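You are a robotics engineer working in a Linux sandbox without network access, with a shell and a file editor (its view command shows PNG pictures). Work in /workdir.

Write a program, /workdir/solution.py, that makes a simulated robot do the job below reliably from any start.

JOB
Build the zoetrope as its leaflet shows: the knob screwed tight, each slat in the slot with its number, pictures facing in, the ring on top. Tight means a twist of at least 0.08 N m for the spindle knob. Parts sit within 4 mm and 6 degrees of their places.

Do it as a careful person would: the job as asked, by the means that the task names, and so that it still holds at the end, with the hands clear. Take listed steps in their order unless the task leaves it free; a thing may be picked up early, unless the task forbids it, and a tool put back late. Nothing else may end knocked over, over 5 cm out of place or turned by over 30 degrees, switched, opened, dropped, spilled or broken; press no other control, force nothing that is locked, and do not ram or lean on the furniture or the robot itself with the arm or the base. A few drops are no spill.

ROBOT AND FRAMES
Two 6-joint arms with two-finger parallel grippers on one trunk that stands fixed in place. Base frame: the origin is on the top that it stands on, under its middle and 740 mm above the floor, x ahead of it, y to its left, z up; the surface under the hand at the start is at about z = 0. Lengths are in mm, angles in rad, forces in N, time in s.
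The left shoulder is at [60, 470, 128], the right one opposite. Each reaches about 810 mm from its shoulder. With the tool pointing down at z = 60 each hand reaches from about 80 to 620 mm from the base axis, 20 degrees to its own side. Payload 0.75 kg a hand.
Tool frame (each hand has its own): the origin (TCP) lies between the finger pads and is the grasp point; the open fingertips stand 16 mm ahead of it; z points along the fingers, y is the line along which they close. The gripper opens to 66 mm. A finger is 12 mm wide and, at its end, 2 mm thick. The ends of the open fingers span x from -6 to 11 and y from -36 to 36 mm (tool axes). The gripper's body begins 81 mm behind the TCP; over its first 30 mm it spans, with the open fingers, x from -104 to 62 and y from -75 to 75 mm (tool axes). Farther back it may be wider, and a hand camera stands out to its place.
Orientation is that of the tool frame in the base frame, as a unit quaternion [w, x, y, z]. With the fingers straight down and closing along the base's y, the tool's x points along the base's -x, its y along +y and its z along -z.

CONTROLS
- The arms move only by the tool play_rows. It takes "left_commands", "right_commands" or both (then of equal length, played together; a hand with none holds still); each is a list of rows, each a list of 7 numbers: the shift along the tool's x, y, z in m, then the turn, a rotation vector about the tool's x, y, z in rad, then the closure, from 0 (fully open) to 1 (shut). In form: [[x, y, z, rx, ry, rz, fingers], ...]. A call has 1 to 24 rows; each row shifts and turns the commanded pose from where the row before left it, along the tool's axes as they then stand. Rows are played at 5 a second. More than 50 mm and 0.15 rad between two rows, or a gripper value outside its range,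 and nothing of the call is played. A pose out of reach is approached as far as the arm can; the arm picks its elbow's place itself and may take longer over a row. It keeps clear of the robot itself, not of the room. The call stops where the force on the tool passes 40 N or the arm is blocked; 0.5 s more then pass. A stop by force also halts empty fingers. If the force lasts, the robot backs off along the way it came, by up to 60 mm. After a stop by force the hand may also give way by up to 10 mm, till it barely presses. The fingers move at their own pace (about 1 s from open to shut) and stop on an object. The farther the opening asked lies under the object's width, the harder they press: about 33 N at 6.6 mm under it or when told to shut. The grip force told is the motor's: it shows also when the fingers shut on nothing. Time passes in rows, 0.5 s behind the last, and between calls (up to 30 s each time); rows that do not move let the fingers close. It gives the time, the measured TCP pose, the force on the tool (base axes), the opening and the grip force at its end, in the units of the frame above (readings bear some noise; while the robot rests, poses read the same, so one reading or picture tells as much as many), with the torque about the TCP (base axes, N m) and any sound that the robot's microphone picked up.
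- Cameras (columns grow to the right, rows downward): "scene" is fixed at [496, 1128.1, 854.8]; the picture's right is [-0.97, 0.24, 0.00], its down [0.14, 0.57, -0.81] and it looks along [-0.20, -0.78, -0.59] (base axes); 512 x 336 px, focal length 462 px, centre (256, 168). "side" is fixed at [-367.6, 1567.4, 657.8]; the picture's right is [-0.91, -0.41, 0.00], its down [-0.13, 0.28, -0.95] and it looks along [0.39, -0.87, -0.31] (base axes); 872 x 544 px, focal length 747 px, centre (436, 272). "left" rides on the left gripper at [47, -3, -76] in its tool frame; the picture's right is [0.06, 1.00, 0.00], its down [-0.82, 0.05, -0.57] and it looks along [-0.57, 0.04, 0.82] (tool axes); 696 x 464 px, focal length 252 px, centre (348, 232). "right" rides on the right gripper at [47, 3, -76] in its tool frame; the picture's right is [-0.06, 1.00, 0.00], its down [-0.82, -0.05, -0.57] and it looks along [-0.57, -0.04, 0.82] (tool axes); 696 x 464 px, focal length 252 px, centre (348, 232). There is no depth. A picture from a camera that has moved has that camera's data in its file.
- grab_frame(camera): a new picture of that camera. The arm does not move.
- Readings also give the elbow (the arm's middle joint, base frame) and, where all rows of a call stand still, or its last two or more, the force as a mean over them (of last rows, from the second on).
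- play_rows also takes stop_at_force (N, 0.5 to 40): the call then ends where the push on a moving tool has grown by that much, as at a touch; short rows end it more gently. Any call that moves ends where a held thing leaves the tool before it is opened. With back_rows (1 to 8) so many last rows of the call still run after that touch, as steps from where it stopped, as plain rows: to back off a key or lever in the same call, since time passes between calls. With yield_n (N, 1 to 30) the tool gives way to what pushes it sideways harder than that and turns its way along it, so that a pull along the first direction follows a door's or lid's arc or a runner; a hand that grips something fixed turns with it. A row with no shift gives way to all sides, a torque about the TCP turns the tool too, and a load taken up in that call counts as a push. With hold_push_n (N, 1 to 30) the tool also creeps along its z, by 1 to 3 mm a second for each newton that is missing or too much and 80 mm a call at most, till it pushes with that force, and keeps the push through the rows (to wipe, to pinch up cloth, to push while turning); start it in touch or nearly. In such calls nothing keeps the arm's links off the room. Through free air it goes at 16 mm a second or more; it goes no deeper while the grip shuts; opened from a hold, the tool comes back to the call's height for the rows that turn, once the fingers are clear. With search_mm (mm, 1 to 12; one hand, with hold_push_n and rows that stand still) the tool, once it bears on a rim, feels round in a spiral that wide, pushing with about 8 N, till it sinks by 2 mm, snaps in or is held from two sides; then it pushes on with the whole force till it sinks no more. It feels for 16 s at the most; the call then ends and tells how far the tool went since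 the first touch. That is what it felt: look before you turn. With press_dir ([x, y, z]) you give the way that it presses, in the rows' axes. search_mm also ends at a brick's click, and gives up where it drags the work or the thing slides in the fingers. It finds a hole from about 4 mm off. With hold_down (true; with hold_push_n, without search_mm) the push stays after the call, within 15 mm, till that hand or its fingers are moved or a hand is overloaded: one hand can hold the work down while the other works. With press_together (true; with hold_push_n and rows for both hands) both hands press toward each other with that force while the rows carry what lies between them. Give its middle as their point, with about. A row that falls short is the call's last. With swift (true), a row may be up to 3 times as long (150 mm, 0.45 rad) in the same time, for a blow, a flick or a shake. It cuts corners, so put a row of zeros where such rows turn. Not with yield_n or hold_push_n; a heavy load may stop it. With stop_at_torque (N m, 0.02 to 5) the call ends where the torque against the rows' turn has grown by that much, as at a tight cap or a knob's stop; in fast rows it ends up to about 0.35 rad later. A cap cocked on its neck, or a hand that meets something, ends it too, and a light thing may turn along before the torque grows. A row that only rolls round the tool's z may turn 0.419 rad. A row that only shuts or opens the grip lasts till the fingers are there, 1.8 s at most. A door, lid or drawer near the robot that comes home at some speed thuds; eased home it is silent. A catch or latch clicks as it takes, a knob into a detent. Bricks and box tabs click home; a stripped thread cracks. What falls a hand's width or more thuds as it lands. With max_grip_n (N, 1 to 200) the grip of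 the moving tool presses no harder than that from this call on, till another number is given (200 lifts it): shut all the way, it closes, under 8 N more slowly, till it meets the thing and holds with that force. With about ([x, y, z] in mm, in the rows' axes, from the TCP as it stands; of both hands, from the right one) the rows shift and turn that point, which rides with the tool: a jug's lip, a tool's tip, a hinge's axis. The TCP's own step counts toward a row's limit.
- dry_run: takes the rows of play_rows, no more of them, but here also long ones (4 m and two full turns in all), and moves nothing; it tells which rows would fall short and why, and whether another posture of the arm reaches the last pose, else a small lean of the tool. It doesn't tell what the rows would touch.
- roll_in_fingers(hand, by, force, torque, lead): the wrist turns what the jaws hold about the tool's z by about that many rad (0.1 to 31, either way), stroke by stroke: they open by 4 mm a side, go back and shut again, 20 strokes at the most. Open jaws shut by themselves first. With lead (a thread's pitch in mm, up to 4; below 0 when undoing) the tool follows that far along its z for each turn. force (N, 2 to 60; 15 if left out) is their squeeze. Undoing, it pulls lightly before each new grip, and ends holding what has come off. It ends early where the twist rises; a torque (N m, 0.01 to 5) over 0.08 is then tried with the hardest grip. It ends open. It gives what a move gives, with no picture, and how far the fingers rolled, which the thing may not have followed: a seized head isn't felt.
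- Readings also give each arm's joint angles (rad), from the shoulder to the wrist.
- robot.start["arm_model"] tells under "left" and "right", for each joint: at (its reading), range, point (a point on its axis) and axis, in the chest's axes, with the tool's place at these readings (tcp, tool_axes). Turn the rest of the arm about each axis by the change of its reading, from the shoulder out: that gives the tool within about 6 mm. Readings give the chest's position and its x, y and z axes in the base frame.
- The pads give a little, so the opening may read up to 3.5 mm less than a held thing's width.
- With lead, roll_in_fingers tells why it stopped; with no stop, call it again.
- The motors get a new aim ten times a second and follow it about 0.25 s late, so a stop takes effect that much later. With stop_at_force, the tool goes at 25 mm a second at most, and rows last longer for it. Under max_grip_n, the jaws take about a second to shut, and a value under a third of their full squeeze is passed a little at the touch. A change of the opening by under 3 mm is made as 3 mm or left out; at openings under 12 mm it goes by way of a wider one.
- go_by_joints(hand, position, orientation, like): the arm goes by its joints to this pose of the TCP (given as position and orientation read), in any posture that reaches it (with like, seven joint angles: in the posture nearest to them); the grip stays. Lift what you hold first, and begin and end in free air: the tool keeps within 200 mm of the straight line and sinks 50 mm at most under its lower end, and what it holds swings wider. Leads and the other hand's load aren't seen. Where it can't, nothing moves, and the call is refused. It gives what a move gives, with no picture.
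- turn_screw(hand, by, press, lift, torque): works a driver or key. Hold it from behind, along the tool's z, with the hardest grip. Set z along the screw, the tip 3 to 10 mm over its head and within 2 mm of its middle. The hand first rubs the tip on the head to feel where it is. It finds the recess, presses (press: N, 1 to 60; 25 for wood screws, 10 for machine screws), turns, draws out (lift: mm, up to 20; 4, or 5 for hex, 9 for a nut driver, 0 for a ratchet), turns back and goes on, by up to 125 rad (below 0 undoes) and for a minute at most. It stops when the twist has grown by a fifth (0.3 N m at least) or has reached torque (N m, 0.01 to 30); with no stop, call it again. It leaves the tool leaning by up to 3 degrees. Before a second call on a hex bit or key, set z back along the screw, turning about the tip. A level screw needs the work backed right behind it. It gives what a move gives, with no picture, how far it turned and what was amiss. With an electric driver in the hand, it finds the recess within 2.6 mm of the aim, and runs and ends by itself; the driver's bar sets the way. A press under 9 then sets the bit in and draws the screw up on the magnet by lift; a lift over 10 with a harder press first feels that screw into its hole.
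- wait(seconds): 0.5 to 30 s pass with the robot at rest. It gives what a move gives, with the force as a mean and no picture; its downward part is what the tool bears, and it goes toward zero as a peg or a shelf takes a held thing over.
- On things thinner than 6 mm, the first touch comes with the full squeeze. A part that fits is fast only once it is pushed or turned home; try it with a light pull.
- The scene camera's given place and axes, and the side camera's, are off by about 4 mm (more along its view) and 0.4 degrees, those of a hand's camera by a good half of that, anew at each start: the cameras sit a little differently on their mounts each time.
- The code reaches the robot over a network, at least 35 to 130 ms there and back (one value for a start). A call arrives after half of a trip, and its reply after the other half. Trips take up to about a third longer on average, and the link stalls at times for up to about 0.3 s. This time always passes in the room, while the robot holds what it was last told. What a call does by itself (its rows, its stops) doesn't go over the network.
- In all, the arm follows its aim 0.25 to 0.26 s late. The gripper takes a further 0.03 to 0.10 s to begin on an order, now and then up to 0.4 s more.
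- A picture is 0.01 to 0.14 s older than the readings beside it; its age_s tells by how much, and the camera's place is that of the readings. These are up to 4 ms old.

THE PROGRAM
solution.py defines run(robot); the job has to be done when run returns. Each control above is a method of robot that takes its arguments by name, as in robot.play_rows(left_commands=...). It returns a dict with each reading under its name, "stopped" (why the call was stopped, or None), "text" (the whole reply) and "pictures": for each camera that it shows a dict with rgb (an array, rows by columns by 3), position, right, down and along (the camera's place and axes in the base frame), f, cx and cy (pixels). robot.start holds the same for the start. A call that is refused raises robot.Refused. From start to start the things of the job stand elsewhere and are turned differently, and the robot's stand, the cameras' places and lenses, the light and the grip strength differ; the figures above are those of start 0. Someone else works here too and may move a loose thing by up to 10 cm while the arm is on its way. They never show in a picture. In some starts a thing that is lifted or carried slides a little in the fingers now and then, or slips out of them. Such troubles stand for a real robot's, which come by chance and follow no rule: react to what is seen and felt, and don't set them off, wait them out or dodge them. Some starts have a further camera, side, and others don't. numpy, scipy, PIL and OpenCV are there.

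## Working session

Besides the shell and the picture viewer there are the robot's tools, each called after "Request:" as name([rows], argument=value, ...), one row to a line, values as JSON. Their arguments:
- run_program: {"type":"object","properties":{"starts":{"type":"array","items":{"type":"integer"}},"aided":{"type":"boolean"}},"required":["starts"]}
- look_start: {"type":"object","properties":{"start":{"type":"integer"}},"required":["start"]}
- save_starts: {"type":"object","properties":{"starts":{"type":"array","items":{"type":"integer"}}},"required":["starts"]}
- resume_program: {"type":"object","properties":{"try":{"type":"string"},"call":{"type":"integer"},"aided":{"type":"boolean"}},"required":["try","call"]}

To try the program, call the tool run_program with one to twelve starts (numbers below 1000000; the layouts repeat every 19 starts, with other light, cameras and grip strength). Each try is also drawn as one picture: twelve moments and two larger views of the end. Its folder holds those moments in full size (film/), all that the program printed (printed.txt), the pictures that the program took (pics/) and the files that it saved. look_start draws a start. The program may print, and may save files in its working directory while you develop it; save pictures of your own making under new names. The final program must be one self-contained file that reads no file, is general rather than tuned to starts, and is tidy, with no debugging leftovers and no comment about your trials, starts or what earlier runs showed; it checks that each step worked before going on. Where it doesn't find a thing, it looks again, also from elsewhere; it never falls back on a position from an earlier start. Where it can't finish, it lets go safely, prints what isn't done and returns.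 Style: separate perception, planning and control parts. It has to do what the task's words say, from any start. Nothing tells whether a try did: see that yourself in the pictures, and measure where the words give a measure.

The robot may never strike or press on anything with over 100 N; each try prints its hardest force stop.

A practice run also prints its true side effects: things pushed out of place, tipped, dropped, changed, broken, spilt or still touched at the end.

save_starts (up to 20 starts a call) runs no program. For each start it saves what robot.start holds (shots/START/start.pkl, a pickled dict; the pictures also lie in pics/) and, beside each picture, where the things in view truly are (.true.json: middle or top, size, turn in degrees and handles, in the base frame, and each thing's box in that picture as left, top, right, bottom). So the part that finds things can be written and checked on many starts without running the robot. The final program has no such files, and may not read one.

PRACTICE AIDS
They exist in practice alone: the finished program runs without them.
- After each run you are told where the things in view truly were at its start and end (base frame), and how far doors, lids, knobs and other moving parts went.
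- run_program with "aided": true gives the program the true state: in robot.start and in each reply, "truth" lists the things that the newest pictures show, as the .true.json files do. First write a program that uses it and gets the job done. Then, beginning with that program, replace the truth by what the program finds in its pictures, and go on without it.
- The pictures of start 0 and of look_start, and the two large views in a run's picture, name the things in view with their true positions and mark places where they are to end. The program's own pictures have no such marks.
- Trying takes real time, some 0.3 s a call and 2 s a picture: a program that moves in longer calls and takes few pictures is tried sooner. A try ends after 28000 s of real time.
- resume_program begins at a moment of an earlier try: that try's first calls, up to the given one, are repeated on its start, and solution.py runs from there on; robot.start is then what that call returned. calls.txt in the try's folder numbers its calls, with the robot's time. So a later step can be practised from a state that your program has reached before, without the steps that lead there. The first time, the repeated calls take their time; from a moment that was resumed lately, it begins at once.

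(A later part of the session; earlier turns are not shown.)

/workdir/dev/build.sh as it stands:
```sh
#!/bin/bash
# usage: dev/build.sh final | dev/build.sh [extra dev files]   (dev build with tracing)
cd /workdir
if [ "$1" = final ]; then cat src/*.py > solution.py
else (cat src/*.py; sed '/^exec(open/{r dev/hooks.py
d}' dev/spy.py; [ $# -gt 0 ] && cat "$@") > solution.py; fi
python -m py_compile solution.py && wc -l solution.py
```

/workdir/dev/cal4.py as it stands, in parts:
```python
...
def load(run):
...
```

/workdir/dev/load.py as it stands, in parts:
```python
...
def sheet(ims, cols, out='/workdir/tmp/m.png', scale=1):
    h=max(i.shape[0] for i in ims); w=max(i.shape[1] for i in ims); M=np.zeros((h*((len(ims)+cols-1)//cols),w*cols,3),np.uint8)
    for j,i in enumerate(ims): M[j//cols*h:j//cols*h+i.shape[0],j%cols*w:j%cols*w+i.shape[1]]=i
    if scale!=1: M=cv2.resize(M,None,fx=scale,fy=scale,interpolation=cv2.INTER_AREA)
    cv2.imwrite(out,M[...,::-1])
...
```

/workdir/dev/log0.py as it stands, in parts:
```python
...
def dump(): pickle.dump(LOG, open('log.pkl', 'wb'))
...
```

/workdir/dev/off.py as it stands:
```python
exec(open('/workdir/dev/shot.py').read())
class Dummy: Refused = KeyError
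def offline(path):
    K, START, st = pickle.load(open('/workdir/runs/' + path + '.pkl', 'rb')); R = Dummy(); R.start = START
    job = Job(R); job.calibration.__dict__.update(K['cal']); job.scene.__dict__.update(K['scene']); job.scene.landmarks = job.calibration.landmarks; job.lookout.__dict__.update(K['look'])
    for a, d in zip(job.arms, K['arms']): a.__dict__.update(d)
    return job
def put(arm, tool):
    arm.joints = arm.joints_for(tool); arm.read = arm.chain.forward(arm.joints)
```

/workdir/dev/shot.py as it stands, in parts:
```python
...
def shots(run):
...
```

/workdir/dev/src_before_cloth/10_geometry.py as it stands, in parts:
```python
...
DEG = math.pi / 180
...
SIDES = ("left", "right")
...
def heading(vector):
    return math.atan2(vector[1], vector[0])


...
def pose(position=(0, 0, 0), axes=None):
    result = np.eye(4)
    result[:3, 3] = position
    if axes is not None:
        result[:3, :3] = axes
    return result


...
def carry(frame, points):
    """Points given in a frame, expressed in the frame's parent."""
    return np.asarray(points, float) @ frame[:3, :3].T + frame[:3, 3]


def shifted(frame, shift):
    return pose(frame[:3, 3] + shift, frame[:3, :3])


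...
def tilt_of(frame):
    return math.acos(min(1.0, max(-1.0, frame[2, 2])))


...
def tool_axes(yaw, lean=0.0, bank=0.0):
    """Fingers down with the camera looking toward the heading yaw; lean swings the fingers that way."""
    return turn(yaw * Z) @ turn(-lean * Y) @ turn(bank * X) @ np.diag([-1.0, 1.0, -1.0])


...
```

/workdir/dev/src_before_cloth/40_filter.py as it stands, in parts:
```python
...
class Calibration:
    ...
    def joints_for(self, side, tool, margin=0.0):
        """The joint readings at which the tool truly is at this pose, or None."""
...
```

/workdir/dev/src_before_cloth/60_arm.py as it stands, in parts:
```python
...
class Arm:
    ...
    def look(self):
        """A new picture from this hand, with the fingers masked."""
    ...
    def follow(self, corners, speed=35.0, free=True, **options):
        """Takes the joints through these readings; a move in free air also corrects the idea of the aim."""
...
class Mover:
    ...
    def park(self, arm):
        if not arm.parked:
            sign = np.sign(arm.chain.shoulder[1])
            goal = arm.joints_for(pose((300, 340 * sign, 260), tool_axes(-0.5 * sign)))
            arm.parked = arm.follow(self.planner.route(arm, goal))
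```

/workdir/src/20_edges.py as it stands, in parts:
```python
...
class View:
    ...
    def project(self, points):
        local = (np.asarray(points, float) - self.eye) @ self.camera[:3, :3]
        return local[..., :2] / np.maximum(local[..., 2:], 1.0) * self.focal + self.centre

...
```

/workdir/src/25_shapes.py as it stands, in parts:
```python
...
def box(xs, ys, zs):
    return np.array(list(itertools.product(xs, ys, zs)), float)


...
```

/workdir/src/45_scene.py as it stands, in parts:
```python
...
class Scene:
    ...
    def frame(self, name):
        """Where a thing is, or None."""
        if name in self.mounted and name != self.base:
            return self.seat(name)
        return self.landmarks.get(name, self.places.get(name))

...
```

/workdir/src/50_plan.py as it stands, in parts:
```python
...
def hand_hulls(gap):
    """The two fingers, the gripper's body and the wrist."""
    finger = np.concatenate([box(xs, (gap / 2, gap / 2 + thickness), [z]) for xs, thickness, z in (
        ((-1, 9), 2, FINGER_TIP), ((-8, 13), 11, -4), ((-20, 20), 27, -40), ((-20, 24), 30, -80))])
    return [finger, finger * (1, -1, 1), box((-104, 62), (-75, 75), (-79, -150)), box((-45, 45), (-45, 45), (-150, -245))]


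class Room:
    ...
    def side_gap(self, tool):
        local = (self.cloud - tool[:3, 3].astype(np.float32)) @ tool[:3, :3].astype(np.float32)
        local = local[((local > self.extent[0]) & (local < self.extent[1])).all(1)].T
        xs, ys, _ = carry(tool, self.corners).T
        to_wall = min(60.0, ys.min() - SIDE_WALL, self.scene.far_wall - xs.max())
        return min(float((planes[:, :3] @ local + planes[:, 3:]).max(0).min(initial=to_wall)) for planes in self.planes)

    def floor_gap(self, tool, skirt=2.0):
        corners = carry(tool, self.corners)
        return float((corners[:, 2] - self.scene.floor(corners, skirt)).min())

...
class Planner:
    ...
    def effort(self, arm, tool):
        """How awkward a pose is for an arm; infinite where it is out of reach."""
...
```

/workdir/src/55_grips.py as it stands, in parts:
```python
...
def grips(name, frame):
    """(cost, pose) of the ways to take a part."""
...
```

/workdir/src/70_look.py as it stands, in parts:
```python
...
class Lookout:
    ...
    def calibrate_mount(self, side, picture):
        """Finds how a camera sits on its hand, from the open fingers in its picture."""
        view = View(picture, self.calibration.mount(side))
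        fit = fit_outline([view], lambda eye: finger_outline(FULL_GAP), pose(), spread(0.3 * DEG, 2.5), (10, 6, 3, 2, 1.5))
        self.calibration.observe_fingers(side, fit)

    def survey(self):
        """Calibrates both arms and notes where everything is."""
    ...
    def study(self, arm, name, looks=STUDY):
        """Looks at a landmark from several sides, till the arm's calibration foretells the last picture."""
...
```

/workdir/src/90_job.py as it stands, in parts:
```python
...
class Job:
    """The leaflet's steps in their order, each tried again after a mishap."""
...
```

View /workdir/tmp/m.png

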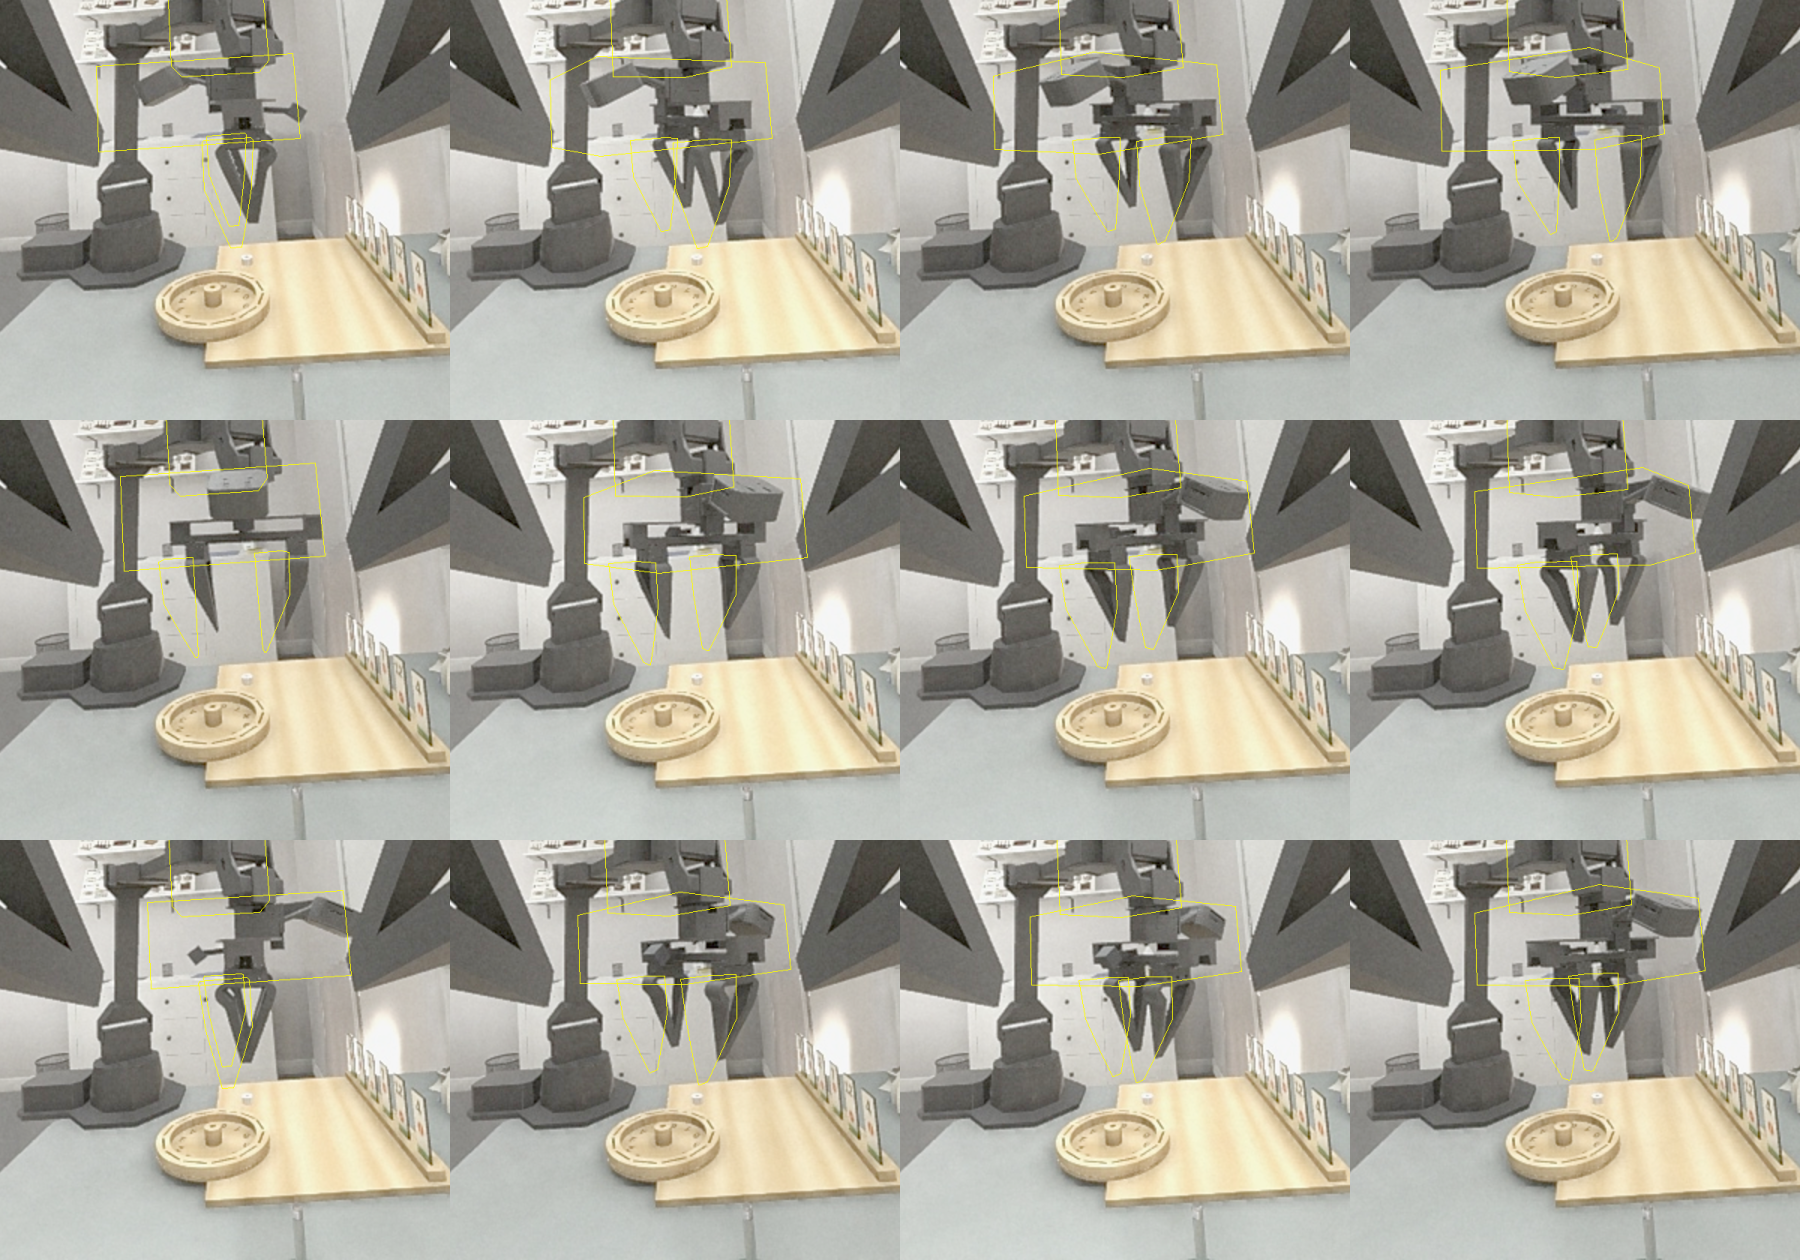

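```bash
cd /workdir; cat > dev/e18.py <<'E'
def build(self):
    L, R = self.arms
    for side in SIDES: self.lookout.calibrate_mount(side, self.robot.start["pictures"][side])
    self.lookout.survey(); self.lookout.study(R, 'disc')
    self.mover.park(R); self.mover.park(L)
    R.follow([R.joints_for(pose((300, -330, 300), tool_axes(90 * DEG, 20 * DEG)))])
    R.follow([R.joints_for(pose((300, -150, 290), tool_axes(90 * DEG, 75 * DEG)))])
    out = []
    for yaw in (-180, -157, -135, -112, -90, -67, -45, -22, 0, 22, 45, 67):
        L.follow([L.joints_for(pose((300, 130, 190), tool_axes(yaw * DEG)))])
        v = R.look(); out.append((v.id, L.tool, L.gap))
    pickle.dump(out, open('hand.pkl', 'wb'))
Job.build = build
Job.withdraw = lambda self: None
E
dev/build.sh dev/e18.py
```

```text
2825 solution.py
```

Request:
run_program(starts=[16], aided=true)

```text
start 16: the program ran to its end; ended at 113 s after 78 calls; force stops 0; side effects: none; picture: runs/033_start16/film.png
truly, at the start (base frame, mm): zoetrope foot middle [324.0, 32.0, 47.0], turned -89.0 degrees; brass bearing middle [222.0, 68.0, 6.0], turned 33.0 degrees; slotted disc middle [237.0, 285.0, 22.0], turned 166.0 degrees; white spacer middle [284.0, 416.0, 15.0], turned -1.0 degrees; picture slat middle [496.0, -243.0, 52.0], turned -91.0 degrees; picture slat middle [487.0, 372.0, 52.0], turned -89.0 degrees; picture slat middle [494.0, -405.0, 52.0], turned -91.0 degrees; picture slat middle [490.0, 210.0, 52.0], turned -89.0 degrees; picture slat middle [485.0, 480.0, 52.0], turned -89.0 degrees; picture slat middle [497.0, -189.0, 52.0], turned -91.0 degrees; picture slat middle [488.0, 318.0, 52.0], turned -89.0 degrees; picture slat middle [495.0, -351.0, 52.0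], turned -91.0 degrees; picture slat middle [486.0, 426.0, 52.0], turned -89.0 degrees; picture slat middle [498.0, -135.0, 52.0], turned -91.0 degrees; picture slat middle [495.0, -297.0, 52.0], turned -91.0 degrees; picture slat middle [489.0, 264.0, 52.0], turned -89.0 degrees
truly, at the end (base frame, mm): zoetrope foot middle [324.0, 32.0, 47.0], turned -89.0 degrees; brass bearing middle [222.0, 68.0, 6.0], turned 33.0 degrees; slotted disc middle [237.0, 285.0, 22.0], turned 166.0 degrees; white spacer middle [284.0, 416.0, 15.0], turned -1.0 degrees; picture slat middle [496.0, -243.0, 52.0], turned -91.0 degrees; picture slat middle [487.0, 372.0, 52.0], turned -89.0 degrees; picture slat middle [494.0, -405.0, 52.0], turned -91.0 degrees; picture slat middle [490.0, 210.0, 52.0], turned -89.0 degrees; picture slat middle [485.0, 480.0, 52.0], turned -89.0 degrees; picture slat middle [497.0, -189.0, 52.0], turned -91.0 degrees; picture slat middle [488.0, 318.0, 52.0], turned -89.0 degrees; picture slat middle [495.0, -351.0, 52.0], turned -91.0 degrees; picture slat middle [486.0, 426.0, 52.0], turned -89.0 degrees; picture slat middle [498.0, -135.0, 52.0], turned -91.0 degrees; picture slat middle [495.0, -297.0, 52.0], turned -91.0 degrees; picture slat middle [489.0, 264.0, 52.0], turned -89.0 degrees
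The zoetrope is built.
```

```bash
cd /workdir; cat > dev/t.py <<'E'
exec(open('/workdir/dev/shot.py').read())
g=shots('033_start16'); H=pickle.load(open('runs/033_start16/hand.pkl','rb')); ims=[]
def hulls(gap):
    f=hand_hulls(gap)
    return f[:2]+[box((-22,22),(-75,75),(-79,-120)), box((-115,62),(-32,32),(-79,-160)), f[3]]
for i,T,gap in H:
    v=g(i); k=3; im=cv2.resize((255*(v.rgb/255)**0.55).astype(np.uint8),None,fx=k,fy=k,interpolation=cv2.INTER_CUBIC)
    for h in hulls(gap):
        cv2.polylines(im,[cv2.convexHull((v.project(carry(T,h))*k+1).astype(np.int32))],True,(255,255,0),1)
    c=(v.project(carry(T,(0,0,-115)))*k).astype(int)
    im=cv2.copyMakeBorder(im,400,400,400,400,cv2.BORDER_CONSTANT)
    ims.append(im[c[1]+400-290:c[1]+400+290,c[0]+400-300:c[0]+400+300][::-1,::-1].copy())
sheet(ims[:12],4,scale=0.75)
E
python dev/t.py
```

```text
(no output)
```

View /workdir/tmp/m.png

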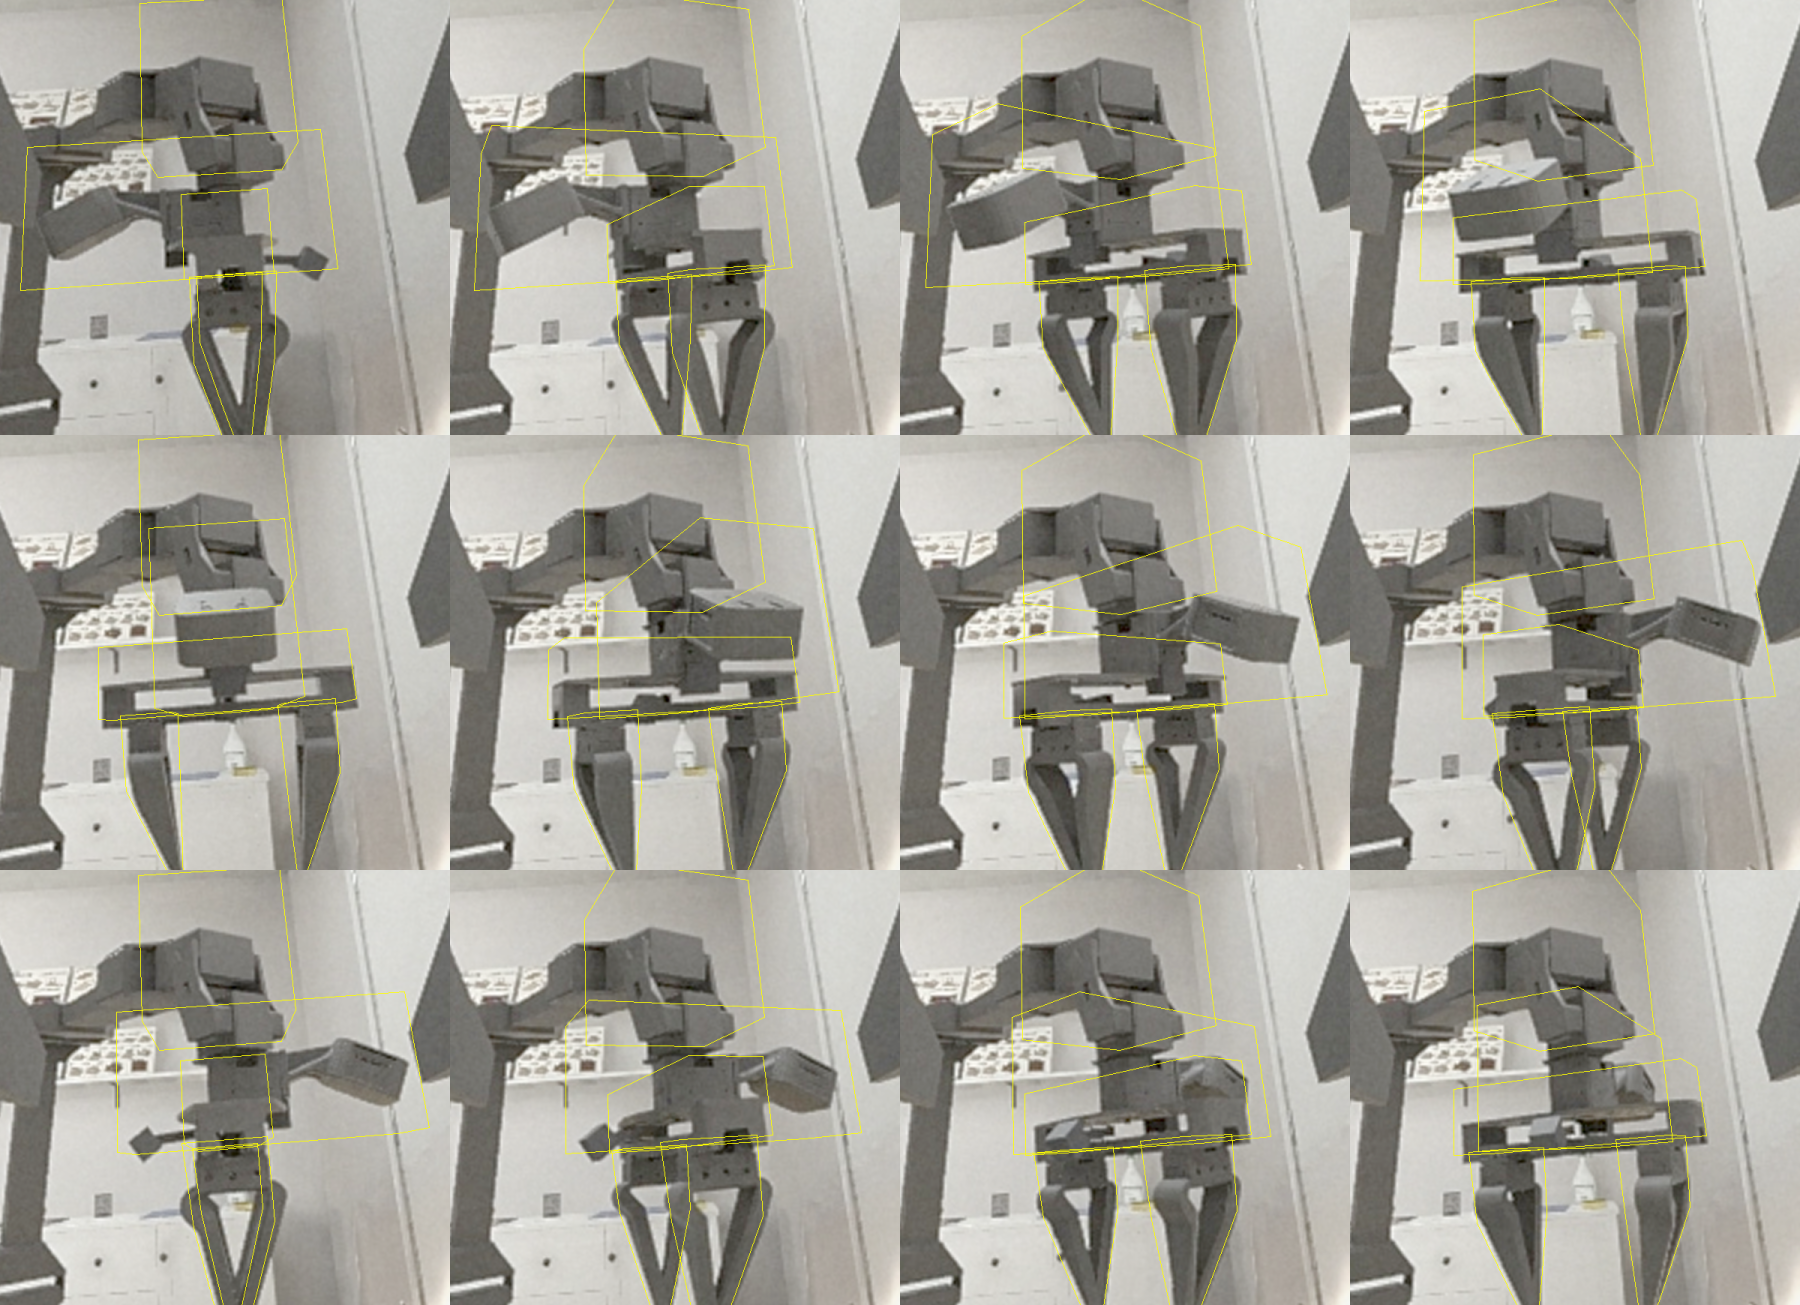

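```bash
cd /workdir; python - <<'E'
import sys; sys.path.insert(0,'dev'); from ed import *
sub('''    return [finger, finger * (1, -1, 1), box((-104, 62), (-75, 75), (-79, -150)), box((-45, 45), (-45, 45), (-150, -245))]
''','''    body = np.r_[box((-106, 62), (-28, 28), (-79, -150)), box((-24, 24), (-75, 75), (-76, -115))]
    return [finger, finger * (1, -1, 1), body, box((-45, 45), (-45, 45), (-150, -245))]
''')
E
cat > dev/t.py <<'E'
exec(open('/workdir/dev/off.py').read())
job=offline('031_start9/k_end'); P=job.planner; L=job.arms[0]; S=job.scene
print(S.places['leaflet'][:3,3],heading(S.places['leaflet'][:3,0])/DEG,S.frame('spacer')[:3,3],S.far_wall)
for gap in (41,31):
  room=P.room(L,gap,['spacer'],other_hand=False)
  for cost,t in grips('spacer',S.frame('spacer')):
    e=max(P.effort(L,t),P.effort(L,shifted(t,45*Z)))
    if e<math.inf:
        g=[room.side_gap(shifted(t,45*Z*s)) for s in (0,.3,.6,1)]
        if min(g)>-6: print(gap,round(heading(-t[:3,0])/DEG),round(180-tilt_of(t)/DEG),round(cost,1),round(e,1),np.round(g),round(room.floor_gap(t),1))
E
python dev/t.py
```

```text
[564.  43.   0.] 0.6 [702.01 288.06  -0.13] 757.0
41 -60 44 4.2 1.5 [7. 8. 8. 8.] 1.0
41 -60 54 4.8 1.2 [17. 15. 17. 15.] 0.9
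41 -45 44 4.2 0.6 [3. 6. 5. 3.] 1.0
41 -45 54 4.8 0.9 [11. 13. 11. 11.] 0.9
41 -30 54 4.8 0.9 [ 1.  0. -1.  2.] 1.0
41 120 32 3.6 3.2 [4. 4. 4. 4.] 1.6
41 135 32 3.6 1.9 [3. 3. 2. 5.] 1.6
31 -60 44 4.2 1.5 [7. 8. 8. 8.] 1.0
31 -60 54 4.8 1.2 [17. 16. 17. 18.] 0.9
31 -45 44 4.2 0.6 [3. 6. 5. 3.] 1.0
31 -45 54 4.8 0.9 [16. 15. 15. 15.] 0.9
31 -30 54 4.8 0.9 [ 1.  0. -1.  2.] 1.0
31 120 32 3.6 3.2 [4. 4. 4. 4.] 1.6
31 135 32 3.6 1.9 [3. 3. 2. 5.] 1.6
```

```bash
cd /workdir; dev/build.sh
```

```text
2812 solution.py
```

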